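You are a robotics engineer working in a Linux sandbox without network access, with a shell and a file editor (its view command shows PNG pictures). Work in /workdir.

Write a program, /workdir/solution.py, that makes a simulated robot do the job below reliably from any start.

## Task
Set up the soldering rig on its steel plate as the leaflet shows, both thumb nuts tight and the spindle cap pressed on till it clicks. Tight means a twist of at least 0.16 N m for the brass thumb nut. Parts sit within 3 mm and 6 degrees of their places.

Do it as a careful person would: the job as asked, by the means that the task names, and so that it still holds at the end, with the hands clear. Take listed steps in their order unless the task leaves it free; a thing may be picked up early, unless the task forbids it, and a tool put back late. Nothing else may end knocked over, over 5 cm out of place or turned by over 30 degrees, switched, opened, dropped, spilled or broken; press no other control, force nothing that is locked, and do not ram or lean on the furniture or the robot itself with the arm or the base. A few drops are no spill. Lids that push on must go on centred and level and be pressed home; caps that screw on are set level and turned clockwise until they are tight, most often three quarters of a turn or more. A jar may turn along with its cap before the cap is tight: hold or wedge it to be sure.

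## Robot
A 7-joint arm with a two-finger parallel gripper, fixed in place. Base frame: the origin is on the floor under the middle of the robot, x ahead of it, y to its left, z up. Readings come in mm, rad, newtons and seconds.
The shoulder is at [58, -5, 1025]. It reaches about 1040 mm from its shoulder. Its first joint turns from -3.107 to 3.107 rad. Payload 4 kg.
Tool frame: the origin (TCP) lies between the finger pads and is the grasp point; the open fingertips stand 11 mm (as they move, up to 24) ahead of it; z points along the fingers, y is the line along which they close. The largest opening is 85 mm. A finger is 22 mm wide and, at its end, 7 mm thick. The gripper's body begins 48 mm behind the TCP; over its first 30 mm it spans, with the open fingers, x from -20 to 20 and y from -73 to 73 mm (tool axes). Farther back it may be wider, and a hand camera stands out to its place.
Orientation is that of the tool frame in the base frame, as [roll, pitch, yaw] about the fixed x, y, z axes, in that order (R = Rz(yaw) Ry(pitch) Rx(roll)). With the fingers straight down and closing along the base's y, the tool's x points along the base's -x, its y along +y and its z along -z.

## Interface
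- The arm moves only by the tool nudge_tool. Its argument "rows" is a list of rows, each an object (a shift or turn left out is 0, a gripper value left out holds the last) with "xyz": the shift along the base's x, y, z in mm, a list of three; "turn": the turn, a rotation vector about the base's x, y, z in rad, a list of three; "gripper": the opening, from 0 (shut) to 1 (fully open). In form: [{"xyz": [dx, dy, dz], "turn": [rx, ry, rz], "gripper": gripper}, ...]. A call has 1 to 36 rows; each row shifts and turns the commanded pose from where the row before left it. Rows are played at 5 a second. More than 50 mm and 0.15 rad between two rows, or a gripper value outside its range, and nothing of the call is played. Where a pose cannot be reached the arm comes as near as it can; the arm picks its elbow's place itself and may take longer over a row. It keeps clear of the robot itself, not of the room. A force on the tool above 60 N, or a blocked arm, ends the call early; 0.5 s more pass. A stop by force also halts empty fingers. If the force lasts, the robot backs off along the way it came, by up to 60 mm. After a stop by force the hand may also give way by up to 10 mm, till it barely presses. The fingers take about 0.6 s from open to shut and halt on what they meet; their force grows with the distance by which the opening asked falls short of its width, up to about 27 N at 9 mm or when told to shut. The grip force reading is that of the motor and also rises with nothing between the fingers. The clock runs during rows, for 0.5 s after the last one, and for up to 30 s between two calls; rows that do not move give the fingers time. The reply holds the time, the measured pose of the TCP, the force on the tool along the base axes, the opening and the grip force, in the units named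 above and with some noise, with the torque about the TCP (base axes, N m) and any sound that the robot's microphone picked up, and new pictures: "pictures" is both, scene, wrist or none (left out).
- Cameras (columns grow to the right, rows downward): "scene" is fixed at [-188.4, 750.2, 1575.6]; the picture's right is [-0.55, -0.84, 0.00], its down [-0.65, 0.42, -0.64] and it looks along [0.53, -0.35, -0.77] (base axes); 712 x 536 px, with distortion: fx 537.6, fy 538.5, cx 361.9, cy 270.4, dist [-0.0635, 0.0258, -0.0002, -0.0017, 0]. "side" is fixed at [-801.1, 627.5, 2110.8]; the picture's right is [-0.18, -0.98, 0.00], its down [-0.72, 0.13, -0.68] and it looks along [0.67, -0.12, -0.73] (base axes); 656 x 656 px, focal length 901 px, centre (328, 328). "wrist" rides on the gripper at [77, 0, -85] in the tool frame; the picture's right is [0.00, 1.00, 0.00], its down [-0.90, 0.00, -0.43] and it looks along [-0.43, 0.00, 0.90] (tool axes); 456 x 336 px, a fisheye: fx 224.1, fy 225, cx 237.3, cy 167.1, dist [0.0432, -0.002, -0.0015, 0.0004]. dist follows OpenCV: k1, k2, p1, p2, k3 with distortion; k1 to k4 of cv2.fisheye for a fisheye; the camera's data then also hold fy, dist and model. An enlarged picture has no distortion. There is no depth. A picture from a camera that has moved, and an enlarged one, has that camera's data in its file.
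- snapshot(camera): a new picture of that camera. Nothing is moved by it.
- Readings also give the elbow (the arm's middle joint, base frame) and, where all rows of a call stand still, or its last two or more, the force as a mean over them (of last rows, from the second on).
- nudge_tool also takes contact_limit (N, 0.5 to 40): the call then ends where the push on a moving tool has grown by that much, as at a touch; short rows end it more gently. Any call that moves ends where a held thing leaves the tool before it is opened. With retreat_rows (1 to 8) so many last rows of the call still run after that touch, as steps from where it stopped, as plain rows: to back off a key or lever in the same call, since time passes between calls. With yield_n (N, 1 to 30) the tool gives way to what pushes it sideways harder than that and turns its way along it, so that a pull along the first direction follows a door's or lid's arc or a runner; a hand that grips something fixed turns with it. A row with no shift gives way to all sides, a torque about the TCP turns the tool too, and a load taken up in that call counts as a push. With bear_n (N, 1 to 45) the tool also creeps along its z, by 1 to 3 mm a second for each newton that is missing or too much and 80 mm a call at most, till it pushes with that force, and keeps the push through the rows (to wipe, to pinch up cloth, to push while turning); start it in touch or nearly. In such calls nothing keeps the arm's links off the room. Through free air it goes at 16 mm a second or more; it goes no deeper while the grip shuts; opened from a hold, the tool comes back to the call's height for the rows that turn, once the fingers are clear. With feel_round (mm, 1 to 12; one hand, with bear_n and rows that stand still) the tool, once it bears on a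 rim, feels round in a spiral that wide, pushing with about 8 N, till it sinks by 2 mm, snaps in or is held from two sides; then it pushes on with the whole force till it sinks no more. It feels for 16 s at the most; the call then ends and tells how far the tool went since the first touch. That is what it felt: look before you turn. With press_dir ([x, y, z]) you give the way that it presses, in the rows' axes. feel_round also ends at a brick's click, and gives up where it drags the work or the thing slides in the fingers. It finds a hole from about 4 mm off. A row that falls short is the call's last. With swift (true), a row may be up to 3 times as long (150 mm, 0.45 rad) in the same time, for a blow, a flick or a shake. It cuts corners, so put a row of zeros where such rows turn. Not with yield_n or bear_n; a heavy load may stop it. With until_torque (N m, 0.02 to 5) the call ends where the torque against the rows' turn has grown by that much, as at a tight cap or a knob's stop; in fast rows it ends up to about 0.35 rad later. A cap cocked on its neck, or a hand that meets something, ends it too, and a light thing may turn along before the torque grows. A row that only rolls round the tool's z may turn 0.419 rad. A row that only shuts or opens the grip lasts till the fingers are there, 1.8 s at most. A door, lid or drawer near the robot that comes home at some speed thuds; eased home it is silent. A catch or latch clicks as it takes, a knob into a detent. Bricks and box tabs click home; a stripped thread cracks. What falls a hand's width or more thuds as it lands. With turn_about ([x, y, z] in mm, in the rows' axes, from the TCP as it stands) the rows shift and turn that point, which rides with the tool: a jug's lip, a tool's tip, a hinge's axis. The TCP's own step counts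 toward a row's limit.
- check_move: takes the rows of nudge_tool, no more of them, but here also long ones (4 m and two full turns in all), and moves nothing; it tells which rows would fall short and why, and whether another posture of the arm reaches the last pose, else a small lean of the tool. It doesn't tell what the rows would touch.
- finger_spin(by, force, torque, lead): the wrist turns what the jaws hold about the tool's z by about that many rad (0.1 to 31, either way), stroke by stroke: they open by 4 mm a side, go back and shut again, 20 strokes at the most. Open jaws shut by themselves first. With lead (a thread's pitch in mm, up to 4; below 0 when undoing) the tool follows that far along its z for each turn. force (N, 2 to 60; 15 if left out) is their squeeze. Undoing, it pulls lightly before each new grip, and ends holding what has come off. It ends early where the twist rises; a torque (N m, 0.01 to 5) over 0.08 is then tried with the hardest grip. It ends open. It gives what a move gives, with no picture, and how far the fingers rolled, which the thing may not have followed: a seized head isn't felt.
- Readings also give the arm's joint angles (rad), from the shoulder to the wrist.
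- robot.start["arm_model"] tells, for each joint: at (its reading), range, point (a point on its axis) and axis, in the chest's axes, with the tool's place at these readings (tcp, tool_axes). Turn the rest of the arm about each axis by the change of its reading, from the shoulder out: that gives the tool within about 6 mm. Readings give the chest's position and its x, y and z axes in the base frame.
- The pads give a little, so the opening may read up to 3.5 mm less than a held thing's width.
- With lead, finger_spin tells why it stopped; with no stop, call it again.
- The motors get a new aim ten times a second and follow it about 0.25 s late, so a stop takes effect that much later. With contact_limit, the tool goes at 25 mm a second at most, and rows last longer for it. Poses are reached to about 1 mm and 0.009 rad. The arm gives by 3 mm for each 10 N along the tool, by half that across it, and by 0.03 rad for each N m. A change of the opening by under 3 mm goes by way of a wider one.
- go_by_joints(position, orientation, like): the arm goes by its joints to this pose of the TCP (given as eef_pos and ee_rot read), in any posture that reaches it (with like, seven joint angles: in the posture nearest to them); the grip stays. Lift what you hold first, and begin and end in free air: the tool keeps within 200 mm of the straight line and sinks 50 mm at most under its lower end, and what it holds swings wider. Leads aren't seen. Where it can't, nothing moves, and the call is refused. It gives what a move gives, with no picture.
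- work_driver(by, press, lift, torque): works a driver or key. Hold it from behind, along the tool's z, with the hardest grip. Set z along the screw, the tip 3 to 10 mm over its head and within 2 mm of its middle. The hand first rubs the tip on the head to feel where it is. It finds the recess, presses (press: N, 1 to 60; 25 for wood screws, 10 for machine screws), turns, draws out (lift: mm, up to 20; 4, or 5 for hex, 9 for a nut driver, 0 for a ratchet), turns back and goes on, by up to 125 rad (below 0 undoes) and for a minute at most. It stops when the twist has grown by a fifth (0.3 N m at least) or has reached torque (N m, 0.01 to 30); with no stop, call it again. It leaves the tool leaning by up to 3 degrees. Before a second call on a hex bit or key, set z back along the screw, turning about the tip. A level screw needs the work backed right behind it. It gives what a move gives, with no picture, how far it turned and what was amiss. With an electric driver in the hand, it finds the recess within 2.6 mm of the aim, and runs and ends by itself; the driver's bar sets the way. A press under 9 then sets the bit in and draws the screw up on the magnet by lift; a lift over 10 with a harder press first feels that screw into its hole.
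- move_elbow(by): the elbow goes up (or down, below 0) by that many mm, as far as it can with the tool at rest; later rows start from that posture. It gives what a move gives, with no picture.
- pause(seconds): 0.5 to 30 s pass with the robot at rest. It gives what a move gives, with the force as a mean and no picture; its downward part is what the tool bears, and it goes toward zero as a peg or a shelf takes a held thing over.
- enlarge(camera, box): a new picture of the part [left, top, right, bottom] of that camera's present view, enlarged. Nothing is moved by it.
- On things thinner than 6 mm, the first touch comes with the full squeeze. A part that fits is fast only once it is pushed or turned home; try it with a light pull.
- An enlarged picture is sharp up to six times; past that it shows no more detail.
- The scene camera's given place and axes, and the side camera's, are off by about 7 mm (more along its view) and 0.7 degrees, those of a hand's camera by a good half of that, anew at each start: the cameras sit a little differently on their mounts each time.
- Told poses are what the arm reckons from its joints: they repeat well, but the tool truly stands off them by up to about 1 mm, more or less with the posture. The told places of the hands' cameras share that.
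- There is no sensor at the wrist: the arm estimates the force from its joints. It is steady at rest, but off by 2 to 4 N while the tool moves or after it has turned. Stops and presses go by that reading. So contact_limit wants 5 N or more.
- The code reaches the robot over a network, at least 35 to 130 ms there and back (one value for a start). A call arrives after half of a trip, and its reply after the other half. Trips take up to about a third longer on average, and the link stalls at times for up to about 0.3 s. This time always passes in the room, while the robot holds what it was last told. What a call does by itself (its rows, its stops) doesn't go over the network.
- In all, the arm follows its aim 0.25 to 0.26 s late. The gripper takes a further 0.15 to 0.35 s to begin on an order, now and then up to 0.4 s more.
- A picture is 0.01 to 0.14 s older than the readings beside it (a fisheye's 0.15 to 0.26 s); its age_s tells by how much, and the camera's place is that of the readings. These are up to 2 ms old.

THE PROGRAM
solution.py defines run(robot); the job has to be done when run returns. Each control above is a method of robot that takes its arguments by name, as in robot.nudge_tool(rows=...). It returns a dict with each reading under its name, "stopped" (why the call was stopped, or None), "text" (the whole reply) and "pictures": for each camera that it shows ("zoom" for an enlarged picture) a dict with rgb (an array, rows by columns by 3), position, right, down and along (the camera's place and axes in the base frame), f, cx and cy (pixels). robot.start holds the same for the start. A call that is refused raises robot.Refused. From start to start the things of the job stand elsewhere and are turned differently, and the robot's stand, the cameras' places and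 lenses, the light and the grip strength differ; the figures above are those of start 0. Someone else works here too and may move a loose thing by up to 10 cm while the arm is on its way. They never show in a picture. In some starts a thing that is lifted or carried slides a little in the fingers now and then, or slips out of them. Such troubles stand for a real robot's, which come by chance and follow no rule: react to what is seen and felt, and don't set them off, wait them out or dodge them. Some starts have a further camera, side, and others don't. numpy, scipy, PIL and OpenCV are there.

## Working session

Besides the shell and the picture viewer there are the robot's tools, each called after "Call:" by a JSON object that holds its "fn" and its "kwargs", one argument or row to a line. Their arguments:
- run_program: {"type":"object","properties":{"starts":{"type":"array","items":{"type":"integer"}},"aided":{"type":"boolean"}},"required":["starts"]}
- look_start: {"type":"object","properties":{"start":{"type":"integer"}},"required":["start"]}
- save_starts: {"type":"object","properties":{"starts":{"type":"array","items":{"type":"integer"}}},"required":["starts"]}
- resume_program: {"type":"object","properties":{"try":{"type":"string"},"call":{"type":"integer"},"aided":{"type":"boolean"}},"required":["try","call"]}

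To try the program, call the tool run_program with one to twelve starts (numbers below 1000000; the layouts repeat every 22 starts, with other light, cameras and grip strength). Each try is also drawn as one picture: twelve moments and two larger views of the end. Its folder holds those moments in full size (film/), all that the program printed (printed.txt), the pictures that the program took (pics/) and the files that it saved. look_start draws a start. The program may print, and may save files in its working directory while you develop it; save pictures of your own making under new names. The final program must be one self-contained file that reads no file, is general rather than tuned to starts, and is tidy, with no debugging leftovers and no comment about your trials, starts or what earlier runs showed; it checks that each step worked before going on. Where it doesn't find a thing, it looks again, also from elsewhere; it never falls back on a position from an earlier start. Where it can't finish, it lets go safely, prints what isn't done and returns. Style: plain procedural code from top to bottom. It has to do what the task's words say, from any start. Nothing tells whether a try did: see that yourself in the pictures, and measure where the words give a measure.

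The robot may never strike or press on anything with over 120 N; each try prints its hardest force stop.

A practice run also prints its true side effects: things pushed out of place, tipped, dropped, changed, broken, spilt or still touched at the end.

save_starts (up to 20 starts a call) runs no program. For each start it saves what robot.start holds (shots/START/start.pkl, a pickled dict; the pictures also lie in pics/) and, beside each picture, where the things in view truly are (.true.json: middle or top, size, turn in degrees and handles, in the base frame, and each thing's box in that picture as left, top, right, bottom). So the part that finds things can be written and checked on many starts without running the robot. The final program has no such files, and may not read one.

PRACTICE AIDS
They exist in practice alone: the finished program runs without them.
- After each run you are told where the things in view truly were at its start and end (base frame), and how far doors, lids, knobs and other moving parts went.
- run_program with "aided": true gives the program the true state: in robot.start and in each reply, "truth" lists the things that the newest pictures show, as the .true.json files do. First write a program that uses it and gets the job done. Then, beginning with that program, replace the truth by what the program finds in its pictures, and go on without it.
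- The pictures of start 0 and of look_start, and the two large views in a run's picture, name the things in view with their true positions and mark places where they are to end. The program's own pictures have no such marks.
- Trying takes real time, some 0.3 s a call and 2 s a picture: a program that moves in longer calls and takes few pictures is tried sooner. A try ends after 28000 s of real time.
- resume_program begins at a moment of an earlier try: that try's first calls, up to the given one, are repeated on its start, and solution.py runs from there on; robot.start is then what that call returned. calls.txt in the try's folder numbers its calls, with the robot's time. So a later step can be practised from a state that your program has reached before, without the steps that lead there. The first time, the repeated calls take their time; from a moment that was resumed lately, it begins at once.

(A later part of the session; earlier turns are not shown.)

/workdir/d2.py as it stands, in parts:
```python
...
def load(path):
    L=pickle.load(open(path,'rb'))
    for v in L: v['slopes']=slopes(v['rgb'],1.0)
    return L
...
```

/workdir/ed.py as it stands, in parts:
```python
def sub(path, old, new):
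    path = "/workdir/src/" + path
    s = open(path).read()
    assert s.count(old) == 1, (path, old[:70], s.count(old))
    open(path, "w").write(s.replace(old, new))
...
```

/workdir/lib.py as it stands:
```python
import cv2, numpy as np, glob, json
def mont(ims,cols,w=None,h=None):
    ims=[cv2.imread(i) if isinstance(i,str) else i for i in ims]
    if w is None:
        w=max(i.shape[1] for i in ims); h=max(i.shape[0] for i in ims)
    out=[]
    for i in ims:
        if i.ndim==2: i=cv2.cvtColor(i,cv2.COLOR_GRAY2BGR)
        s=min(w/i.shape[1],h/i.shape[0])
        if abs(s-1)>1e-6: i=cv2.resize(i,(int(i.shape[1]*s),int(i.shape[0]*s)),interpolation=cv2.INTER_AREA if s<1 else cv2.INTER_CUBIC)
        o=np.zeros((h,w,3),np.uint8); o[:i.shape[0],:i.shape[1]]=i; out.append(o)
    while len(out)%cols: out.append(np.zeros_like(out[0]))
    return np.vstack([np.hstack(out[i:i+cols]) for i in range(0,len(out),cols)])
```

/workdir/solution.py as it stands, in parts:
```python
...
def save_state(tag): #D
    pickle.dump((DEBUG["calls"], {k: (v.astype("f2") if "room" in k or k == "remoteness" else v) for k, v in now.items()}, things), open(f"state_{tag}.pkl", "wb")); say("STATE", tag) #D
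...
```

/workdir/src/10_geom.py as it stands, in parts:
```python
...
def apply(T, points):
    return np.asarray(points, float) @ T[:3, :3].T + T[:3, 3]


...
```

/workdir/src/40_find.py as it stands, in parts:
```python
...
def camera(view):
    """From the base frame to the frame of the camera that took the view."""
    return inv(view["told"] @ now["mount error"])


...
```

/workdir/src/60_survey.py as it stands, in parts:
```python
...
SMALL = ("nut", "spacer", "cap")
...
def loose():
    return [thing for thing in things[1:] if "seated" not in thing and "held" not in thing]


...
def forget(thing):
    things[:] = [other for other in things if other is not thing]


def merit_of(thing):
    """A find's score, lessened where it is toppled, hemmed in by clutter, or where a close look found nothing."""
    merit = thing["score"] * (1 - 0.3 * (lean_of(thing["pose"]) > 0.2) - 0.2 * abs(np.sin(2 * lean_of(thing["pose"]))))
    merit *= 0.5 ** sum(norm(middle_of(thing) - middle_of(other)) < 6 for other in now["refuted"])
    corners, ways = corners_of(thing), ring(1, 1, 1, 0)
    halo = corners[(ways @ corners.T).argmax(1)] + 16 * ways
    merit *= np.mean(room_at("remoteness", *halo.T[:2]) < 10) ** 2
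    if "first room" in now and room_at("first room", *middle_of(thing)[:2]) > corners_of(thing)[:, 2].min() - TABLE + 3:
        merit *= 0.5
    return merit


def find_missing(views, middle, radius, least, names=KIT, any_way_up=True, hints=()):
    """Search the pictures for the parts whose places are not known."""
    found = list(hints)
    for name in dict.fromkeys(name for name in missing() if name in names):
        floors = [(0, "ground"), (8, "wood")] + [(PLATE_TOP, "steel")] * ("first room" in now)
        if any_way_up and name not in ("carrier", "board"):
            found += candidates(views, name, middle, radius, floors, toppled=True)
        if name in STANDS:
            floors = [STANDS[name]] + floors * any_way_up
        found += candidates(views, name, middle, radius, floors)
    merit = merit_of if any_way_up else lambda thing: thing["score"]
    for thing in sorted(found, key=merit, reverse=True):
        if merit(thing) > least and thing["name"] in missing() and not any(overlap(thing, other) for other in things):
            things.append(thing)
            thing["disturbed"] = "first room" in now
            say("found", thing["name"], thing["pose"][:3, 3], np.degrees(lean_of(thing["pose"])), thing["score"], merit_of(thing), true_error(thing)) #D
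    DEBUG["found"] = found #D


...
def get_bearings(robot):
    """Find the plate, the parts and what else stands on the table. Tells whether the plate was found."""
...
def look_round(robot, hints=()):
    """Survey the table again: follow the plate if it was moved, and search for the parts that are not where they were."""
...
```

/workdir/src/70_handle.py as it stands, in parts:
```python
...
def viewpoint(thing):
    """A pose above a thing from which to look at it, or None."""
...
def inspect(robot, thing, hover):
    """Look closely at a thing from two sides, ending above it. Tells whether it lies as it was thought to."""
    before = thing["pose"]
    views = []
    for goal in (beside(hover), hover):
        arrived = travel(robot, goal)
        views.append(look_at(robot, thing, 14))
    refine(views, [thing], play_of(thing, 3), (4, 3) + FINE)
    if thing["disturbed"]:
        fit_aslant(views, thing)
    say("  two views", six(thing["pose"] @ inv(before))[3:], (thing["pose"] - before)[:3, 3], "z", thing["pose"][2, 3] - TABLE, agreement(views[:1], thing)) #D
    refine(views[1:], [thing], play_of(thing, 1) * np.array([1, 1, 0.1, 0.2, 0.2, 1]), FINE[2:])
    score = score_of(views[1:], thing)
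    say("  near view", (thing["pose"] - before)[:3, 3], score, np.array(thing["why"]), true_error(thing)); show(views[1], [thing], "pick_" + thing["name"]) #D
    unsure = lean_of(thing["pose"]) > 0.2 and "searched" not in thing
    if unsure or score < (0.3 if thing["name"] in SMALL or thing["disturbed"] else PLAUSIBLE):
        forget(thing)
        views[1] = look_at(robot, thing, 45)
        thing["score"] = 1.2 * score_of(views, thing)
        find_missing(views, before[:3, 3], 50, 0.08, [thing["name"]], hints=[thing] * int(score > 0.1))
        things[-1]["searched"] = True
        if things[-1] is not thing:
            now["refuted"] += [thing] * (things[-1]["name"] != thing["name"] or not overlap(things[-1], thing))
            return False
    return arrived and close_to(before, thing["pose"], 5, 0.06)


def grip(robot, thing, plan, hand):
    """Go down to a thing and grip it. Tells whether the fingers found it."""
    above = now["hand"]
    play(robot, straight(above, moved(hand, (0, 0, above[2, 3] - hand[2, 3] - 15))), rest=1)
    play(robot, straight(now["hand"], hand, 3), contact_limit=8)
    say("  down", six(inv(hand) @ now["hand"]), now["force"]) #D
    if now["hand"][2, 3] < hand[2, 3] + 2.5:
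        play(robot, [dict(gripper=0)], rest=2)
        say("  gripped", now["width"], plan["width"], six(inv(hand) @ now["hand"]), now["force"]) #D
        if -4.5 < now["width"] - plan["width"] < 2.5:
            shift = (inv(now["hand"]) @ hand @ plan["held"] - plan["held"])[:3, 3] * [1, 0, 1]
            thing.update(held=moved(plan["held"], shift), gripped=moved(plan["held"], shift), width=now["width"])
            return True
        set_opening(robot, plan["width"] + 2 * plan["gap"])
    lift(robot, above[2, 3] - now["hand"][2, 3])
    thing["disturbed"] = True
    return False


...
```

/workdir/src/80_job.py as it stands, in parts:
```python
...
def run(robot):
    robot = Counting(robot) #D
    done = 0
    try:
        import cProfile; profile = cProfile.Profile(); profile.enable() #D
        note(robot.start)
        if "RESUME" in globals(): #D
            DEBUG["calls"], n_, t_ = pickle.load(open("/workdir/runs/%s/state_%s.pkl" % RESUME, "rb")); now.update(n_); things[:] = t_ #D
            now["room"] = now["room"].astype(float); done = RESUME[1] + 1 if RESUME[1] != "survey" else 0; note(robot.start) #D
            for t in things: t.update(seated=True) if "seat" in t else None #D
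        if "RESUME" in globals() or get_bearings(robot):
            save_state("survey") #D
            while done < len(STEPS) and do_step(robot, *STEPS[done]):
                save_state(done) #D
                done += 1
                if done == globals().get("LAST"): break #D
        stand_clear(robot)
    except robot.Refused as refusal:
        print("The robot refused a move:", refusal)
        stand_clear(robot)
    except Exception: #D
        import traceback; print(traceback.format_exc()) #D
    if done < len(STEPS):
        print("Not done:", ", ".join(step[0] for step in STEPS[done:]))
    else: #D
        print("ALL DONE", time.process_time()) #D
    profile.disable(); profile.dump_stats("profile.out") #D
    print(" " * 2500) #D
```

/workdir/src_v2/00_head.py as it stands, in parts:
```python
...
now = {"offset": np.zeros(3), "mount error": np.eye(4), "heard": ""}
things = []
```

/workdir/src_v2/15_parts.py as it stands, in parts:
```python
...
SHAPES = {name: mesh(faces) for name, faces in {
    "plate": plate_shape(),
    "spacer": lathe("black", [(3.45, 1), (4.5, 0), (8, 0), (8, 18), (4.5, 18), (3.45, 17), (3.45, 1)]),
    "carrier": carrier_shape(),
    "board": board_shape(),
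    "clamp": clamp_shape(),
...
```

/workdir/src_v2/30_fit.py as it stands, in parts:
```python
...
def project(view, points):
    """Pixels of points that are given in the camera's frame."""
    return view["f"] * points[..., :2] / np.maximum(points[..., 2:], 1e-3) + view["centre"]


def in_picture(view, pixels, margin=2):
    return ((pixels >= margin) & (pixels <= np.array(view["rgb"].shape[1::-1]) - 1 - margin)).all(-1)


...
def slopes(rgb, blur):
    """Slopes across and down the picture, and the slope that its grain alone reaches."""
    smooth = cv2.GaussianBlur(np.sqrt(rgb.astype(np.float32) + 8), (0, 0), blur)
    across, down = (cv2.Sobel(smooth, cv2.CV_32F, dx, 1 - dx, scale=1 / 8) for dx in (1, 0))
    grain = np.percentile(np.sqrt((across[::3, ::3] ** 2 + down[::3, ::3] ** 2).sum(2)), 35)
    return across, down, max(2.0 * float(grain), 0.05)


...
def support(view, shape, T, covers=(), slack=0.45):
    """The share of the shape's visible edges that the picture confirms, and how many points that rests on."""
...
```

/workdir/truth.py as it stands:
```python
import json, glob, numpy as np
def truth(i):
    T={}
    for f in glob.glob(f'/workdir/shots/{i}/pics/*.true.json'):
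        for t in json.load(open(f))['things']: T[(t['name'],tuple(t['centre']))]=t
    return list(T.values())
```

```bash
cd /workdir; cat src/55_plan.py; cat bench_collect.py bench_feat.py bench_show.py; ls bench; cat events.sh env.sh build.sh res.sh
```

```text
# ---------------------------------------------------------------- choosing grips and ways

# Where each part is gripped: x along it, the way the fingers close, its width there, the height of the fingertips
# and of the top of the gripped faces above its underside, and how much less this grip is liked.
SITES = {"spacer": [(0, 90, 16, 4, 18, 0)],
         "carrier": [(0, 90, 56, -7, 5.8, 0), (0, 90, 56, -1.2, 5.8, 2)],
         "board": [(0, 90, 49, -4.2, 1.6, 0), (0, 90, 49, -1.2, 1.6, 8)],
         "clamp": [(-5.8, 90, 13.9, 0.6, 7.8, 0), (7, 0, 32, 1, 7.8, 6)],
         "nut": [(0, 90, 24, 3, 12.7, 0)],
         "cradle": [(0, 90, 28, 0.8, 7.8, 0), (0, 0, 80, 0.8, 7.8, 3)],
         "dish": [(0, 90, 54.2, 4.6, 12.5, 0), (0, 0, 54.2, 4.6, 12.5, 0)],
         "jar": [(0, 90, 34.6, 14, 38, 0), (0, 90, 34.6, 24, 38, 0.5)],
         "tin": [(0, 90, 46.2, 9, 22.7, 0)],
         "sponge": [(0, 90, 47, 7.5, 16.5, 0), (0, 0, 47, 7.5, 16.5, 0)],
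         "spindle": [(0, 90, 8, 30, 51, 0)],
         "spool": [(0, 90, 50, 1, 28, 0)],
         "cap": [(0, 90, 18, 3, 12, 0)],
         "iron": [(-27, 90, 19, 3, 13.4, 0), (-45, 90, 19, 3, 13.4, 0.7)]}
# These are brought only to so far above their seats: the board and the sponge, where the fingertips would meet what
# lies round them; the nut and the cap, where screwing and pressing begin.
DROPS = {"board": 3.8, "sponge": 3.5, "nut": 4.8, "cap": 3.4}
TILTS = np.radians(sorted(range(-55, 56, 5), key=abs))
GAPS = (6, 3)
REVERSIBLE = ("spacer", "spool", "sponge")
# Costs of a hand pose or a plan: up to the first it is easy, from the second on it will not do.
EASY, HOPELESS = 10, 60


@functools.cache
def hand_points(width):
    """Points on the outside of the hand at this opening, in the tool frame, and the room that each of them wants."""
    tip, y = fingertip(width), width / 2

    def sheet(x, low, high, z, step):
        spans = [np.linspace(a, b, int((b - a) / step) + 2) for a, b in (x, (low, high))]
        return np.stack(np.meshgrid(*spans, z), -1).reshape(-1, 3)

    pads = np.r_[sheet((-9, 9), y, y + 6.6, tip, 7), sheet((-11, 11), y, y + 6.8, [tip - 2, tip - 10], 7)]
    links = np.concatenate([sheet((-13, 13), y + out - 8, y + out, tip - back, 9)
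                            for back, out in ((18, 15), (27, 20), (35, 24), (48, 31))])
    body = np.concatenate([sheet((-20, 20), 0, max(y + 31, 62), [-48, -80], 21), sheet((40, 102), 0, 25, [-70, -125], 21),
                           *(ring(48, 48, 48, z)[:18:3] for z in range(-78, -360, -40))])
    room = np.repeat([3.0, 5.0, 14.0], [len(pads), len(links), len(body)])
    half = np.r_[pads, links, body]
    return np.r_[half, half * [1, -1, 1]], np.r_[room, room]


def lowest(hand, width):
    """The height of the finger pads' lowest corner."""
    corners = itertools.product((-9, 9), (-width / 2, width / 2), [fingertip(width)])
    return apply(hand, list(corners))[:, 2].min()


def grip_at(site, turn, tilt):
    """The hand's pose in a part's frame that grips it at a site, turned about its upright and tilted."""
    x, way, width, tips, top, _ = site
    hand = pose(turn=(0, tilt, 0)) @ DOWN
    pad = apply(hand, np.stack(np.meshgrid(np.arange(-11, 12), 0, fingertip(width) - np.arange(37)), -1).reshape(-1, 3))
    rise = tips - lowest(hand, width)
    touching = pad[pad[:, 2] + rise < top]
    return flat(x, 0, 0, np.radians(way - 90) + turn) @ moved(hand, (-touching[:, 0].mean(), 0, rise))


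def spread_out(hands, points):
    """The places of points on the hand, for each of these hand poses."""
    return points @ hands[:, :3, :3].transpose(0, 2, 1) + hands[:, None, :3, 3]


def trouble(hands, width, gap, clearance):
    """How badly these hand poses suit the arm and what stands round them."""
    points, room = map(np.concatenate, zip(hand_points(min(width + 2 * gap, 85)), hand_points(width)))
    spots = spread_out(hands, points)
    spots[..., 2] += 3.8 - 0.76 * room
    short = np.clip(1 - clearance(spots) / room, 0, 3).max(1)
    high = hands.copy()
    high[:, 2, 3] = np.maximum(high[:, 2, 3] + 50, TABLE + 110)
    effort = np.maximum(strain(hands), strain(high))
    return 6 * short ** 3 + effort ** 2 + 400 * np.maximum(effort - 1, 0) + 10 * (effort > 1)


def alike(name, T):
    """All poses in which a part stands as it does at T."""
    count = SYMMETRY[name] or 72
    return np.array([T @ flat(0, 0, 0, 2 * np.pi * k / count) for k in range(count)])


def upside_down(name):
    return pose((0, 0, SHAPES[name]["corners"][:, 2].max()), (np.pi, 0, 0))


def way_to_pick(thing, grip, width, clearance):
    """The best use of a grip on a thing as it lies: its cost, the hand's pose, the thing's pose in the hand."""
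    poses = alike(thing["name"], thing["pose"])
    if thing["name"] in REVERSIBLE:
        poses = np.r_[poses, poses @ upside_down(thing["name"])]
    elif lean_of(thing["pose"]) > 2:
        grip = upside_down(thing["name"]) @ grip
    hands = poses @ grip
    level = (np.abs(hands[:, 2, 1]) < 0.12) & (hands[:, 2, 2] < -0.55)
    if not level.any():
        return dict(cost=np.inf)
    poses, hands, rises = poses[level], hands[level], 0
    if lean_of(thing["pose"]) > 0.2:
        floor = max(corners_of(thing)[:, 2].min(), TABLE)
        rises = np.maximum(floor + 1 - np.array([lowest(hand, width) for hand in hands]), 0)
    hands[:, 2, 3] += rises
    costs = np.array([trouble(pose((0, 0, 1.2)) @ hands, width, gap, clearance) + (gap < 6) * 0.4 for gap in GAPS])
    costs += 3 * (1 - hands[:, 2, 2] ** 2) + (rises / 4) ** 2
    gap, k = np.unravel_index(costs.argmin(), costs.shape)
    return dict(cost=costs.min(), hand=hands[k], held=inv(hands[k]) @ poses[k], width=width, gap=GAPS[gap])


def free_spot(thing):
    """A clear piece of table within easy reach, on which a thing can be set down to be gripped anew."""
    middle = stance(now["bearing"], 520, 0, 0)[:3, 3]
    x, y = np.meshgrid(*(m + np.arange(-400, 400, 4.0) for m in middle[:2]))
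    free = 4 * signed_distance((heights_round(middle, 400, 4.0, thing) > 0) | ~room_at("table", x, y))
    high = 4 * signed_distance(room_at("room", x, y) > 50)
    merit = np.minimum(free, 55) + 0.3 * np.minimum(high, 150) - 0.1 * np.abs(distance_out((x, y)) - 520)
    return np.array([x.flat[merit.argmax()], y.flat[merit.argmax()], TABLE])


def lying_at(name, spot, turn=np.eye(4)):
    """The poses in which a part, turned so, can be set down on a spot."""
    rest = resting(SHAPES[name], turn)
    return np.array([flat(*spot, yaw) @ rest for yaw in np.arange(72) * np.pi / 36])


def way_to_put(goals, held, width, clearance, slack=0.0):
    """The best of these goals for a thing that is held so: its cost and the goal, raised where the fingers need it."""
    hands = goals @ inv(held)
    if hands[0, 2, 2] > -0.55:
        return np.inf, None
    raised = max(TABLE + 0.7 - lowest(hands[0], width), 0)
    costs = trouble(pose((0, 0, raised + slack)) @ hands, width, 3, clearance)
    return costs.min() + raised, pose((0, 0, raised)) @ goals[costs.argmin()]


def plan_move(thing, seat):
    """The best grip for taking a thing to its seat; or, if none serves for both ends, to a free spot on the table.

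    There it is stood upright; one that lies upside down is first laid on its side.
    """
    name, best = thing["name"], dict(cost=np.inf)
    at_pick = clearance_near(thing["pose"][:3, 3], thing)
    upright, overturned = lean_of(thing["pose"]) < 0.2, lean_of(thing["pose"]) > 2 and name not in REVERSIBLE
    for detour in (0, 5):
        if detour > best["cost"] or (detour and best["cost"] < HOPELESS and (name == "board" or "set aside" in thing)):
            break
        spot = free_spot(thing) if detour else seat[:3, 3]
        goals = lying_at(name, spot) if detour else alike(name, moved(seat, (0, 0, DROPS.get(name, 0))))
        at_goal = clearance_near(spot, thing)
        dislike_of_tilt = 0.3
        if name == "nut" and not detour:
            dislike_of_tilt = 20 if strain(goals @ grip_at(SITES[name][0], 0, 0)).min() < 1 or not upright else 1
        for tilt, site, turn in itertools.product(TILTS, SITES[name], (0, np.pi) if SYMMETRY[name] else (0,)):
            cost = detour + site[5] + 3 * tilt ** 2 + (tilt != 0) * dislike_of_tilt
            pick = way_to_pick(thing, grip_at(site, turn, tilt), site[2], at_pick) if cost < best["cost"] else best
            if cost + pick["cost"] < best["cost"]:
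                if overturned and detour:
                    closing, along = pick["held"][1:3, :3]
                    quarter = np.pi / 2 * closing * -np.sign(np.cross(closing, along)[2])
                    goals = lying_at(name, spot, pose(turn=quarter))
                more, goal = way_to_put(goals, pick["held"], site[2], at_goal)
                if cost + pick["cost"] + more < best["cost"]:
                    best = dict(pick, cost=cost + pick["cost"] + more, goal=goal, direct=not detour)
    return best


def route(goal, step):
    """The best way from above the hand's pose to above the goal, as poses about a step apart, and whether it is clear."""
    points = hand_points(round(now["width"]))[0]
    held = [thing for thing in things if "held" in thing]
    for thing in held:
        points = np.r_[points, apply(thing["held"], SHAPES[thing["name"]]["corners"][::3])]
    middle = stance(now["bearing"], 550, 0, 0)[:3, 3]
    heights = cv2.dilate(heights_round(middle, 750, 3.0, *held).astype(np.float32), disc(7))
    a, b = stance_of(now["hand"]), stance_of(goal)

    def way(level, turning_place, lean, step):
        ends = np.maximum([a, b], np.where(np.arange(6) == 2, level, -np.inf))
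        between = [np.r_[turning_place, ends[:, 2].mean(), end[3], lean * end[4:]] for end in ends] if turning_place else []
        return np.array(swing([ends[0], *between, ends[1]], step))

    least, best = np.inf, None
    places = [(), a[:2], b[:2], (a + b)[:2] / 2, (now["bearing"], 520), ((a[0] + b[0]) / 2, 520)]
    options = [(tuple(place), 1) for place in places] + [(place, 0) for place in places[4:] if abs(a[4]) + abs(b[4]) > 0.3]
    for rise, option in itertools.product((0, 15, 30, 45, 65, 90, 130, 180), options):
        if rise < least:
            hands = way(min(a[2], b[2]) + rise, *option, 15)
            spots = spread_out(hands, points)
            column, row = np.moveaxis(((spots[..., :2] - middle[:2] + 750) / 3).round().astype(int).clip(0, 499), -1, 0)
            room = spots[..., 2] - TABLE - heights[row, column]
            cost = rise + len(hands) + 20 * (room < 12).sum() + 3000 * max(strain(hands).max() - 1, 0)
            if cost < least:
                least, best, clear = cost, (min(a[2], b[2]) + rise, *option), room.min() > 3
    now["route cost"] = least #D
    return way(*best, step), clear


def straighten(robot):
    """Bring the arm back into its usual posture, high over the middle of the work place."""
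    home = stance(now["bearing"], 480, SURVEY_HEIGHT, -np.pi / 2)
    say("  UNFOLD", now["joints"]) #D
    for shift in ([0, 0, 1], [1, 1, 1]):
        play(robot, straight(now["hand"], moved(now["hand"], (home - now["hand"])[:3, 3] * shift)), rest=2)
    unfold(robot, home)


def travel(robot, goal):
    """Go up, over and down to a pose, by feel where the way is not clear. Tells whether the hand got there."""
    step = 30 if any("held" in thing for thing in things) else 45
    for _ in range(2):
        over, clear = route(goal, step)
        if now["route cost"] > 200 or not clear: say("  route cost", now["route cost"], clear) #D
        care = {} if clear else dict(contact_limit=12)
        if over[0][2, 3] > now["hand"][2, 3] + 3 and not play(robot, straight(now["hand"], over[0], step)):
            return False
        if not play(robot, rows_along(over), **care):
            return False
        if close_to(now["hand"], over[-1], 15, 0.12):
            return play(robot, straight(now["hand"], goal, step), rest=2, **care) and close_to(now["hand"], goal, 6, 0.05)
        straighten(robot)
    return False


from replay import *
d2.say=lambda *a:None
fm=d2.find_missing
class Done(Exception): pass
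def fm2(views,middle,radius,least,names=KIT,any_way_up=True,hints=()):
    found=[]
    for name in dict.fromkeys(KIT):
        floors=[STANDS[name]] if name in STANDS else [(0,"ground"),(8,"wood")]
        found+=candidates(views,name,middle,radius,floors)
    pickle.dump((dict(now),list(things),found,[{k:v for k,v in s.items() if k not in('layers','slopes')} for s in views]),open(f'/workdir/bench/{RUN}.pkl','wb'))
    raise Done
d2.find_missing=fm2
for RUN in sys.argv[1:]:
    if os.path.exists(f'/workdir/bench/{RUN}.pkl'): continue
    t=time.time()
    try: bearings(int(RUN) if RUN.isdigit() else RUN)
    except Done: pass
    print(RUN,time.time()-t,flush=True)
from d2 import *
res = pickle.load(open('/workdir/calib.pkl', 'rb'))
def foreign(view):
    light, red, blue = tones(view, 1.2)
    table = np.hypot(red, blue) < 0.13
    wood = (np.hypot(red - 0.2, blue + 0.3) < 0.17) | (np.hypot(red - 0.1, blue + 0.15) < 0.1)
    return ~((table | wood) & (light > -0.85)), light
def feats(views, thing):
    sums=np.zeros((5,2))
    for view in views:
        corners = apply(camera(view), corners_of(thing))
        hull = cv2.convexHull(project(view, corners).astype(np.float32))[:, 0]
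        if in_picture(view, hull,0).any() and corners[:,2].min()>50:
            if 'foreign' not in view: view['foreign']=foreign(view)[0]
            inside = cv2.fillConvexPoly(np.zeros(view["rgb"].shape[:2], np.uint8), hull.round().astype(np.int32), 1)
            away = signed_distance(inside) * corners[:, 2].mean() / view["f"]
            L=layers(view)
            for k,(zone,img) in enumerate((((away>2.5)&(away<8),view['foreign']),((away>2.5)&(away<16),view['foreign']),((away>5)&(away<12),L[...,LAYER['busy']]/255),((away>3)&(away<12),L[...,LAYER['ground']]/255),(away<0,view['foreign']))):
                sums[k]+=img[zone].sum(),zone.sum()
    return sums[:,0]/(sums[:,1]+1)
rows=[]
for f in sorted(glob.glob('bench/*.pkl')):
    run=os.path.basename(f)[:-4]
    if os.path.exists(f'bench/{run}.feat'): continue
    n,t,found,S=pickle.load(open(f,'rb')); now.clear(); now.update(n); things[:]=t
    for v in S: v['slopes']=slopes(v['rgb'],1.0)
    lay=int(run.split('start')[-1])%22; P=res[lay][1]; rows=[]
    for g in found:
        if g['score']<0.03: continue
        d=min([norm((g['pose']-T)[:3,3]) for nm,T in P if nm==g['name']]+[999])
        rows.append(dict(run=run,name=g['name'],p=g['pose'][:3,3],d=d,score=g['score'],why=g['why'],merit=merit_of(g),f=feats(S,g),spill=spill(S,g)))
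    pickle.dump(rows,open(f'bench/{run}.feat','wb'))
from d2 import *
rows=sum((pickle.load(open(f,'rb')) for f in sorted(glob.glob('bench/*.feat'))),[])
for name in sys.argv[1:]:
    T=[r for r in rows if r['name']==name and r['d']<6]; F=[r for r in rows if r['name']==name and r['d']>=12]
    print('==',name,len(T),len(F))
    for tag,L in (('T',sorted(T,key=lambda r:r['score'])[:5]+sorted(T,key=lambda r:-r['f'][0])[:3]),('F',sorted(F,key=lambda r:-r['score'])[:9])):
        for r in L: print(tag,r['run'],r['p'][:2].round(),f"d{r['d']:.0f} s{r['score']:.2f} m{r['merit']:.2f}",np.array(r['why']),r['f'],round(r['spill'],2))
0.feat
0.pkl
021_start27.feat
021_start27.pkl
021_start29.feat
021_start29.pkl
021_start30.feat
021_start30.pkl
021_start31.feat
021_start31.pkl
022_start25.feat
022_start25.pkl
022_start26.feat
022_start26.pkl
022_start28.feat
022_start28.pkl
022_start33.feat
022_start33.pkl
024_start23.feat
024_start23.pkl
024_start24.feat
024_start24.pkl
024_start51.feat
024_start51.pkl
024_start56.feat
024_start56.pkl
1.feat
1.pkl
2.pkl
3.pkl
#!/bin/bash
# events.sh RUN... : the unusual lines of tries
for r in "$@"; do echo "== $r"; awk '
/STATE survey/ {on=1}
/found/ && !on && /TRUE/ {split($0,a,"TRUE d=\\["); split(a[2],b," "); if ((b[1]^2+b[2]^2>64) && $3!="nut" && $3!="cap") print "survey: "$0}
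!on {next}
/ cost / && !/route/ {part=$2; if ($4+0>6 || $5=="False") print; next}
/FELT|LOST|NO PLAN|NO WAY|gone|found|look round|route cost|Not done|ALL DONE|Traceback|Error|NOT FIXED|SLID|strokes|UNFOLD|refused/ && !/   > / {print part": "$0; next}
/   \+ / && !/force on the tool changed|went since the first|heard: snap|\[.stops so far: [0-9]+, the hardest at [0-9]+ N.\]|torque against/ {print part": "$0}
' runs/$r/printed.txt | cut -c1-${W:-140} | head -${N:-22}; done
export MALLOC_MMAP_THRESHOLD_=2000000000 MALLOC_TRIM_THRESHOLD_=2000000000 OMP_NUM_THREADS=1 OPENBLAS_NUM_THREADS=1; cd /workdir
#!/bin/bash
# usage: build.sh [extra files]
cd /workdir; cat src/[0-9]*.py "$@" > solution.py; python -m py_compile solution.py && wc -l solution.py
#!/bin/bash
# res.sh TRY STEP : build a solution that resumes after that step
cd /workdir; if [ "$2" = survey ]; then echo "RESUME = ('$1', 'survey')" > /tmp/x_res.py; else echo "RESUME = ('$1', $2)" > /tmp/x_res.py; fi; ./build.sh /tmp/x_res.py; grep "STATE $2\$" runs/$1/printed.txt
```

```bash
. /workdir/env.sh; cat replay.py | head -60; head -30 d2.py; timeout 500 python bench_feat.py; python bench_show.py spindle nut cap spacer | cut -c1-150
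```

```text
from d2 import *
import d2
res = pickle.load(open('/workdir/calib.pkl', 'rb'))
def pic(path):
    j = json.load(open(path[:-4] + '.json')); j = {k: (np.array(v) if isinstance(v, list) else v) for k, v in j.items()}
    j['rgb'] = np.ascontiguousarray(cv2.imread(path)[..., ::-1]); return j
def zoom(path, width):
    v = view_of(pic(path)); v.update(hand=v['told'] @ inv(CAMERA_MOUNT), width=width); return v
def zooms(run): return sorted(glob.glob(f'/workdir/runs/{run}/pics/*_zoom*.png'))
def bearings(run):
    now.clear(); things.clear(); now.update({'offset': np.zeros(3), 'mount error': np.eye(4), 'heard': ''})
    if isinstance(run, int):
        L = survey_log(run); S = [v for v in L if v['tag'] == 'survey']; F = [v for v in L if v['tag'] == 'fing']; lay = run
        class Rb: start = pickle.load(open(f'/workdir/shots/{run}/start.pkl', 'rb'))
    else:
        Z = zooms(run); S = [zoom(p, 85.2) for p in Z[:15]]; F = [zoom(p, w) for p, w in zip(Z[15:17], (49, 85))]; lay = int(run.split('start')[1]) % 22
        class Rb: start = dict(pictures=dict(scene=pic(f'/workdir/runs/{run}/pics/000_scene.png'), wrist=None))
    d2.survey = lambda r, a: S; d2.look_at_fingers = lambda r: F
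    get_bearings(Rb)
    return lay, S
if __name__ == '__main__':
    d2.say = lambda *a: None
    for run in sys.argv[1:]:
        t = time.time(); lay, S = bearings(int(run) if run.isdigit() else run); P = res[lay][1]; out = []
        for g in things:
            d = min([norm((g['pose'] - T)[:3, 3]) for n, T in P if n == g['name']] + [999])
            if d > 4 or g['score'] < .16 or lean_of(g['pose']) > .05: out.append(f"{g['name']} d{d:.1f} s{g['score']:.2f} l{np.degrees(lean_of(g['pose'])):.0f}")
        print(run, int(time.time() - t), missing(), ' | '.join(out), flush=True)
        for g in sorted(DEBUG['found'], key=merit_of, reverse=True)[:4] if any(lean_of(g['pose']) > .1 for g in DEBUG['found']) else []:
            print('      ', g['name'], g['pose'][:3, 3], f"l{np.degrees(lean_of(g['pose'])):.0f} s{g['score']:.2f} m{merit_of(g):.2f}", np.array(g['why']), round(g['spill'], 2), flush=True)
        pickle.dump((dict(now), list(things)), open(f'/tmp/state_{run}.pkl', 'wb'))
import pickle, glob, json, time, sys, os
from lib import mont
from truth import truth
for _f in sorted(glob.glob('/workdir/src/[0-9]*.py')): exec(compile(open(_f).read(),_f,'exec'))
np.set_printoptions(precision=2, suppress=True, linewidth=200)
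R=np.radians
def load(path):
    L=pickle.load(open(path,'rb'))
    for v in L: v['slopes']=slopes(v['rgb'],1.0)
    return L
def survey_log(i): return load(glob.glob(f'/workdir/runs/0[01][089]_start{i}/log.pkl')[0] if i!=8 and i!=0 else f'/workdir/runs/{"009" if i==8 else "008"}_start{i}/log.pkl')
NAMES={'steel base plate':'plate','green carrier plate':'carrier','blue repair board':'board','black spacer':'spacer','red toe clamp':'clamp','reel spindle':'spindle','blue solder spool':'spool','square steel dish':'dish','yellow tip sponge':'sponge','brass wool tin':'tin','shut flux jar':'jar','grey iron cradle':'cradle','cordless iron':'iron','brass thumb nut':'nut'}
def true_pose(t):
    n=NAMES[t['name']]; T=flat(t['centre'][0],t['centre'][1],t['foot_top_z'][0],R(t['yaw']))
    if n=='clamp': T=T@flat(0,0,0,np.pi)@flat(-7,0,0)
    if n=='iron': T=T@flat(0,0,0,np.pi)
    return n,T
def true_poses(i): return [true_pose(t)+(t['tilt'],) for t in truth(i%22)]
def draw(view,items,scale=1,covers=(),img=None,gain=1):
    im=np.clip(view['rgb'][...,::-1]*float(gain),0,255).astype('u1').copy() if img is None else img
    if scale!=1 and img is None: im=cv2.resize(im,None,fx=scale,fy=scale,interpolation=cv2.INTER_CUBIC)
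    for shape,T in items:
        p,px,n,w=edge_points(view,shape,T,300,covers)
        for q,ww in zip(px,w): cv2.circle(im,tuple(int(v) for v in np.round(((q+.5)*scale-.5)*16)),10,(255,0,255) if ww>.5 else (255,255,0),-1,cv2.LINE_AA,4)
    return im
def six(x): return pose(x[:3],x[3:6])
def calib_truth(i,L):
    F=[v for v in L if v['tag']=='fing']; S=[v for v in L if v['tag']=='survey']
    P=[T for n,T,_ in true_poses(i) if n=='plate'][0]
    tf=[(v,SHAPES['pad'],(lambda x,v=v,s=s: inv(CAMERA_MOUNT@six(x))@pad_pose(v['width']+x[6],s)),()) for v in F for s in (1,-1)]
== spindle 16 77
T 024_start56 [185. 650.] d3 s0.07 m0.07 [0.27 0.89] [0.   0.   0.39 0.93 0.  ] 0.91
T 024_start23 [360. 599.] d0 s0.16 m0.16 [0.41 0.91] [0.   0.   0.47 0.91 0.  ] 0.88
T 021_start29 [151. 785.] d1 s0.26 m0.26 [0.54 0.78] [0.12 0.16 0.63 0.65 0.  ] 0.83
T 022_start28 [ 32. 524.] d3 s0.26 m0.26 [0.55 0.75] [0.   0.   0.36 0.85 0.  ] 1.08
T 021_start30 [241. 558.] d2 s0.28 m0.28 [0.56 0.82] [0.   0.   0.41 0.89 0.  ] 0.98
T 024_start51 [150. 783.] d1 s0.31 m0.29 [0.59 0.78] [0.12 0.17 0.72 0.63 0.01] 0.85
T 021_start29 [151. 785.] d1 s0.26 m0.26 [0.54 0.78] [0.12 0.16 0.63 0.65 0.  ] 0.83
T 022_start25 [144. 326.] d2 s0.30 m0.30 [0.58 0.79] [0.04 0.06 0.46 0.72 0.  ] 0.89
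F 024_start23 [414. 725.] d137 s0.20 m0.10 [0.5  0.59] [0.06 0.04 0.73 0.76 0.02] 0.89
F 1 [414. 725.] d137 s0.20 m0.12 [0.52 0.53] [0.06 0.04 0.75 0.73 0.03] 0.96
F 021_start30 [409. 656.] d193 s0.15 m0.09 [0.44 0.63] [0.08 0.04 0.68 0.75 0.02] 0.91
F 021_start29 [429. 682.] d296 s0.14 m0.08 [0.43 0.57] [0.06 0.03 0.7  0.71 0.01] 0.84
F 024_start51 [428. 681.] d295 s0.13 m0.07 [0.41 0.59] [0.05 0.03 0.73 0.72 0.02] 0.88
F 024_start56 [-103.  580.] d299 s0.12 m0.12 [0.38 0.63] [0.14 0.11 0.45 0.76 0.05] 0.85
F 024_start23 [426. 736.] d152 s0.12 m0.04 [0.4  0.54] [0.07 0.04 0.8  0.65 0.01] 0.86
F 1 [427. 737.] d153 s0.11 m0.04 [0.41 0.47] [0.07 0.05 0.83 0.61 0.  ] 0.89
F 1 [ -9. 684.] d379 s0.11 m0.11 [0.37 0.7 ] [0.   0.   0.41 0.94 0.  ] 0.95
== nut 14 70
T 021_start29 [ 30. 599.] d2 s0.28 m0.28 [0.63 0.52] [0.   0.   0.33 0.85 0.78] 0.01
T 2 [210. 695.] d0 s0.33 m0.33 [0.65 0.62] [0.   0.   0.42 0.71 0.78] 0.01
T 024_start51 [ 29. 597.] d1 s0.37 m0.37 [0.72 0.53] [0.   0.   0.4  0.9  0.85] 0.01
T 021_start31 [ 97. 647.] d2 s0.39 m0.39 [0.75 0.5 ] [0.   0.   0.43 0.88 0.84] 0.01
T 022_start26 [221. 718.] d2 s0.40 m0.40 [0.72 0.61] [0.   0.   0.52 0.93 0.81] 0.01
T 021_start27 [228. 518.] d3 s0.44 m0.44 [0.75 0.61] [0.01 0.   0.44 0.8  1.  ] 0.1
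T 0 [526. 291.] d0 s0.43 m0.43 [0.76 0.57] [0.   0.   0.32 0.93 0.78] 0.01
T 021_start29 [ 30. 599.] d2 s0.28 m0.28 [0.63 0.52] [0.   0.   0.33 0.85 0.78] 0.01
F 3 [ 74. 611.] d218 s0.51 m0.51 [0.83 0.55] [0.   0.   0.36 0.89 0.88] 0.01
F 021_start31 [364. 758.] d291 s0.49 m0.49 [0.76 0.7 ] [0.   0.   0.54 0.91 0.86] 0.01
F 1 [461. 502.] d77 s0.47 m0.47 [0.77 0.63] [0.   0.   0.42 0.8  0.83] 0.01
F 024_start23 [460. 502.] d77 s0.45 m0.45 [0.76 0.61] [0.   0.   0.37 0.82 0.82] 0.01
F 022_start25 [ 74. 609.] d216 s0.44 m0.44 [0.81 0.46] [0.   0.   0.38 0.89 0.9 ] 0.01
F 021_start30 [414. 505.] d315 s0.43 m0.43 [0.79 0.49] [0.   0.   0.32 0.9  0.85] 0.01
F 022_start33 [ 74. 662.] d999 s0.42 m0.42 [0.76 0.54] [0.   0.   0.43 0.88 0.82] 0.01
F 021_start27 [344. 682.] d201 s0.38 m0.38 [0.7  0.61] [0.   0.   0.46 0.92 0.77] 0.01
F 024_start51 [155. 706.] d167 s0.38 m0.26 [0.72 0.54] [0.   0.   0.58 0.79 0.85] 0.01
== cap 0 79
F 022_start26 [426. 256.] d999 s0.64 m0.64 [0.9  0.63] [0.   0.   0.45 0.84 0.85] 0.0
F 024_start24 [718. 157.] d999 s0.62 m0.49 [0.91 0.58] [0.   0.   0.62 0.63 0.79] 0.0
F 024_start51 [502. 398.] d999 s0.61 m0.61 [0.89 0.6 ] [0.   0.   0.43 0.87 0.83] 0.0
F 1 [553. 106.] d999 s0.61 m0.61 [0.9  0.56] [0.   0.   0.51 0.76 0.81] 0.0
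F 024_start23 [554. 106.] d999 s0.56 m0.56 [0.88 0.53] [0.   0.   0.47 0.82 0.81] 0.0
F 021_start31 [377. 213.] d999 s0.55 m0.41 [0.86 0.55] [0.   0.   0.42 0.88 0.83] 0.0
F 3 [337. 154.] d999 s0.54 m0.54 [0.86 0.54] [0.   0.   0.42 0.88 0.8 ] 0.0
F 022_start33 [410. 125.] d999 s0.53 m0.53 [0.86 0.5 ] [0.   0.   0.42 0.91 0.76] 0.0
F 022_start25 [337. 152.] d999 s0.50 m0.50 [0.86 0.47] [0.   0.   0.39 0.9  0.77] 0.0
== spacer 32 38
T 022_start25 [102. 401.] d2 s0.28 m0.28 [0.78 0.22] [0.02 0.01 0.57 0.77 0.95] 0.0
T 2 [372. 331.] d0 s0.30 m0.13 [0.73 0.31] [0.04 0.04 0.57 0.41 0.77] 0.03
T 3 [101. 403.] d0 s0.32 m0.32 [0.78 0.26] [0.02 0.01 0.59 0.77 0.95] 0.0
T 022_start28 [152. 668.] d2 s0.32 m0.32 [0.69 0.46] [0.   0.   0.37 0.9  0.75] 0.0
T 021_start30 [200. 611.] d2 s0.33 m0.33 [0.72 0.4 ] [0.   0.   0.34 0.92 0.75] 0.0
T 024_start24 [373. 330.] d1 s0.41 m0.18 [0.79 0.43] [0.04 0.04 0.64 0.43 0.79] 0.04
T 2 [372. 331.] d0 s0.30 m0.13 [0.73 0.31] [0.04 0.04 0.57 0.41 0.77] 0.03
T 022_start25 [102. 401.] d2 s0.28 m0.28 [0.78 0.22] [0.02 0.01 0.57 0.77 0.95] 0.0
F 024_start56 [496. 455.] d261 s0.22 m0.22 [0.55 0.55] [0.   0.   0.36 0.85 0.84] 0.0
F 0 [429. 246.] d501 s0.17 m0.17 [0.47 0.6 ] [0.   0.   0.37 0.74 0.84] 0.01
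F 024_start51 [501. 398.] d416 s0.17 m0.17 [0.46 0.65] [0.   0.   0.44 0.85 0.85] 0.01
F 022_start33 [409. 126.] d398 s0.17 m0.17 [0.48 0.53] [0.   0.   0.42 0.89 0.76] 0.0
F 022_start26 [425. 258.] d360 s0.17 m0.17 [0.45 0.64] [0.   0.   0.44 0.84 0.84] 0.0
F 024_start23 [553. 107.] d560 s0.16 m0.16 [0.47 0.52] [0.   0.   0.46 0.81 0.79] 0.0
F 021_start30 [479. 137.] d550 s0.16 m0.16 [0.48 0.45] [0.   0.   0.35 0.94 0.72] 0.0
F 1 [552. 107.] d560 s0.15 m0.15 [0.45 0.52] [0.   0.   0.49 0.76 0.77] 0.0
F 022_start28 [473. 240.] d520 s0.14 m0.14 [0.44 0.53] [0.   0.   0.41 0.78 0.81] 0.0
```

```bash
. /workdir/env.sh; cat > d42.py <<'EOF'
from d2 import *
res = pickle.load(open('/workdir/calib.pkl', 'rb'))
tiles=[]
for run in sys.argv[1:]:
    n,t,found,S=pickle.load(open(f'bench/{run}.pkl','rb')); now.clear(); now.update(n); things[:]=t
    lay=int(run.split('start')[-1])%22; T=[T for nm,T in res[lay][1] if nm=='spindle'][0]
    row=[]
    for v in S:
        p=project(v,apply(camera(v),T[:3,3]+[0,0,25]))
        if in_picture(v,p,30):
            v['slopes']=slopes(v['rgb'],1.0)
            im=cv2.getRectSubPix(np.ascontiguousarray(v['rgb'][...,::-1]),(120,120),tuple(map(float,p)))
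            im=cv2.resize(im,None,fx=2,fy=2,interpolation=cv2.INTER_CUBIC)
            s=support(v,SHAPES['spindle'],camera(v)@T)[0]
            cv2.putText(im,f"{s:.2f} g{v['slopes'][2]:.3f}",(3,15),0,.5,(0,0,255),1)
            row.append(im)
    row=row[:5]+[np.zeros((240,240,3),'u1')]*(5-len(row[:5]))
    tiles.append(np.hstack(row))
cv2.imwrite('/tmp/sp.png',np.vstack(tiles))
EOF
python d42.py 024_start56 024_start23 022_start28; grep -h -A3 "spindle cost" runs/02[124]_*/printed.txt | grep "near view" | cut -c1-120
```

```text
[418]   near view [ 0.11 -0.03  0.66] 0.22 [0.53 0.64] TRUE d=[ 0.4  1.3 -0.5] tilt=0/0
[564]   near view [-0.28 -0.14  1.51] 0.37 [0.69 0.59] TRUE d=[ 0.9 -0.7 -1.5] tilt=0/0
[515]   near view [ 1.33 -0.1   0.19] 0.15 [0.42 0.7 ] TRUE d=[ 1.2 -0.5 -0.4] tilt=0/0
[410]   near view [1.82 0.3  0.15] 0.34 [0.63 0.72] TRUE d=[-0.1  0.5 -0.4] tilt=0/0
[439]   near view [ 1.55 -1.3  -2.29] 0.01 [0.17 0.21] TRUE d=[-81.  280.1 -29.7] tilt=96/20
[472]   near view [ 1.4  -1.44 -0.05] 0.0 [0.05 0.54] TRUE d=[-263.6  507.2  -19.8] tilt=96/0
[505]   near view [  1.09   5.73 -13.14] 0.05 [0.25 0.66] TRUE d=[-0.8  3.5 -5.7] tilt=96/130
[538]   near view [ 3.1  -0.58 -2.96] 0.22 [0.52 0.65] TRUE d=[-2.  -0.3  1.2] tilt=96/96
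[546]   near view [ 0.23 -0.18 -0.28] 0.24 [0.54 0.69] TRUE d=[-1.2  0.   1.3] tilt=96/96
[581]   near view [ 0.51 -0.11 -0.01] 0.44 [0.73 0.67] TRUE d=[-1.5 -0.2  0.2] tilt=0/0
```

View /tmp/sp.png

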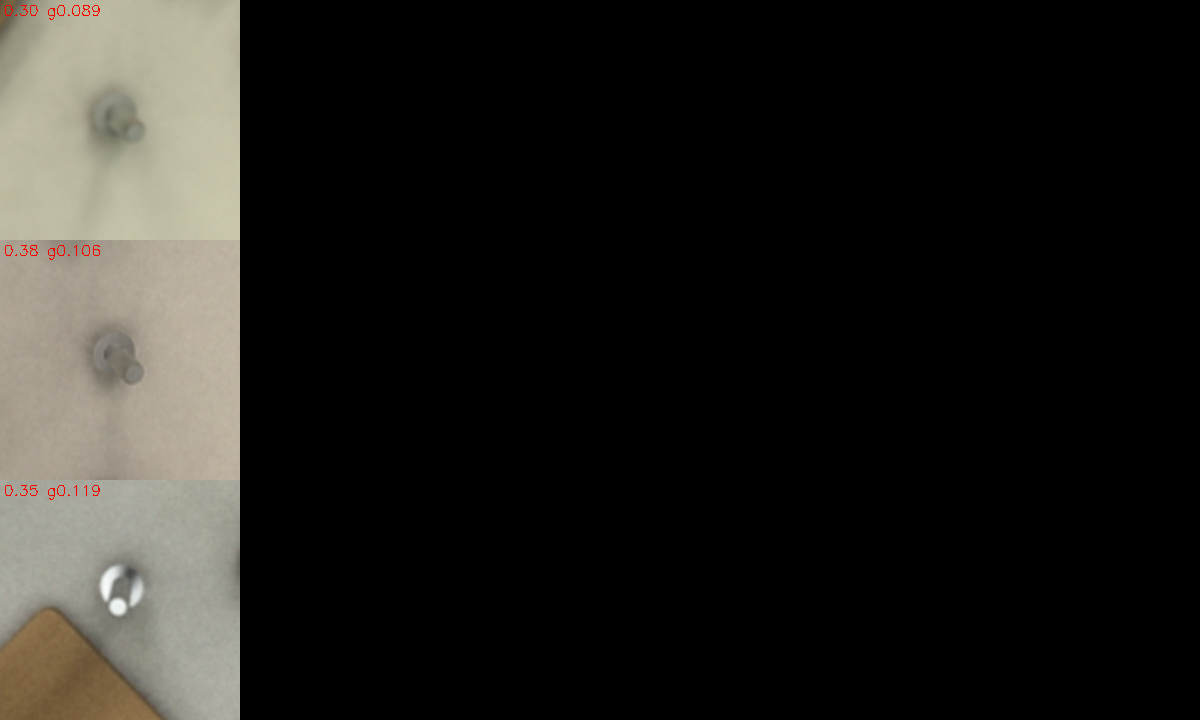

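```bash
. /workdir/env.sh; pkill -f bench_collect; cat > /tmp/e.py <<'EOF'
from ed import *
sub('src/60_survey.py','''    merit = merit_of if any_way_up else lambda thing: thing["score"]
    for thing in sorted(found, key=merit, reverse=True):
        if merit(thing) > least and''','''    merits = [merit_of(thing) if any_way_up or thing["name"] in (*SMALL, "spindle") else thing["score"] for thing in found]
    for merit, thing in sorted(zip(merits, found), key=lambda pair: -pair[0]):
        if merit > least and''')
sub('src/60_survey.py','''    merit *= 0.5 ** sum(''','''    merit *= 0.35 ** sum(''')
sub('src/70_handle.py','''def grip(robot, thing, plan, hand):''','''def refute(thing):
    forget(thing)
    now["refuted"].append(thing)


def make_sure_of(robot, name):
    """Look closely at a part that is tall and hard to see, so that the hand can keep clear of it."""
    for _ in range(6):
        thing = next((thing for thing in loose() if thing["name"] == name), None)
        if thing is None:
            look_round(robot)
        elif (hover := viewpoint(thing)) is None:
            refute(thing)
        elif inspect(robot, thing, hover):
            return


def grip(robot, thing, plan, hand):''')
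sub('src/80_job.py','''                forget(thing)
                now["refuted"].append(thing)
''','''                refute(thing)
''')
sub('src/80_job.py','''            save_state("survey") #D
''','''            if "RESUME" not in globals(): #D
                pass #D
            make_sure_of(robot, "spindle") if "RESUME" not in globals() else None #R make_sure_of(robot, "spindle")
            save_state("survey") #D
''')
sub('src/80_job.py','''            if "RESUME" not in globals(): #D
                pass #D
''','')
sub('src/80_job.py','''        if "RESUME" in globals() or get_bearings(robot):
''','''        if "RESUME" in globals() or get_bearings(robot): #R if get_bearings(robot):
''')
EOF
python /tmp/e.py; ./build.sh; grep -n "make_sure_of" solution.py
```

```text
1738 solution.pyTraceback (most recent call last):
  File "/tmp/e.py", line 2, in <module>
    sub('src/60_survey.py','''    merit = merit_of if any_way_up else lambda thing: thing["score"]
    ~~~^^^^^^^^^^^^^^^^^^^^^^^^^^^^^^^^^^^^^^^^^^^^^^^^^^^^^^^^^^^^^^^^^^^^^^^^^^^^^^^^^^^^^^^^^^^
        for thing in sorted(found, key=merit, reverse=True):
        ^^^^^^^^^^^^^^^^^^^^^^^^^^^^^^^^^^^^^^^^^^^^^^^^^^^^
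            if merit(thing) > least and''','''    merits = [merit_of(thing) if any_way_up or thing["name"] in (*SMALL, "spindle") else thing["score"] for thing in found]
            ^^^^^^^^^^^^^^^^^^^^^^^^^^^^^^^^^^^^^^^^^^^^^^^^^^^^^^^^^^^^^^^^^^^^^^^^^^^^^^^^^^^^^^^^^^^^^^^^^^^^^^^^^^^^^^^^^^^^^^^^^^^^^^^^^^^^^^^^^^^^^^^^^^^^^^^^^^^^^
        for merit, thing in sorted(zip(merits, found), key=lambda pair: -pair[0]):
        ^^^^^^^^^^^^^^^^^^^^^^^^^^^^^^^^^^^^^^^^^^^^^^^^^^^^^^^^^^^^^^^^^^^^^^^^^^
            if merit > least and''')
            ^^^^^^^^^^^^^^^^^^^^^^^^
  File "/workdir/ed.py", line 3, in sub
    s = open(path).read()
        ~~~~^^^^^^
FileNotFoundError: [Errno 2] No such file or directory: '/workdir/src/src/60_survey.py'
```

```bash
. /workdir/env.sh; sed -i "s#'src/#'#" /tmp/e.py; PYTHONPATH=/workdir python /tmp/e.py; ./build.sh; grep -n "make_sure_of\|#R" solution.py
```

```text
1755 solution.py
1420:def make_sure_of(robot, name):
1737:        if "RESUME" in globals() or get_bearings(robot): #R if get_bearings(robot):
1738:            make_sure_of(robot, "spindle") if "RESUME" not in globals() else None #R make_sure_of(robot, "spindle")
```

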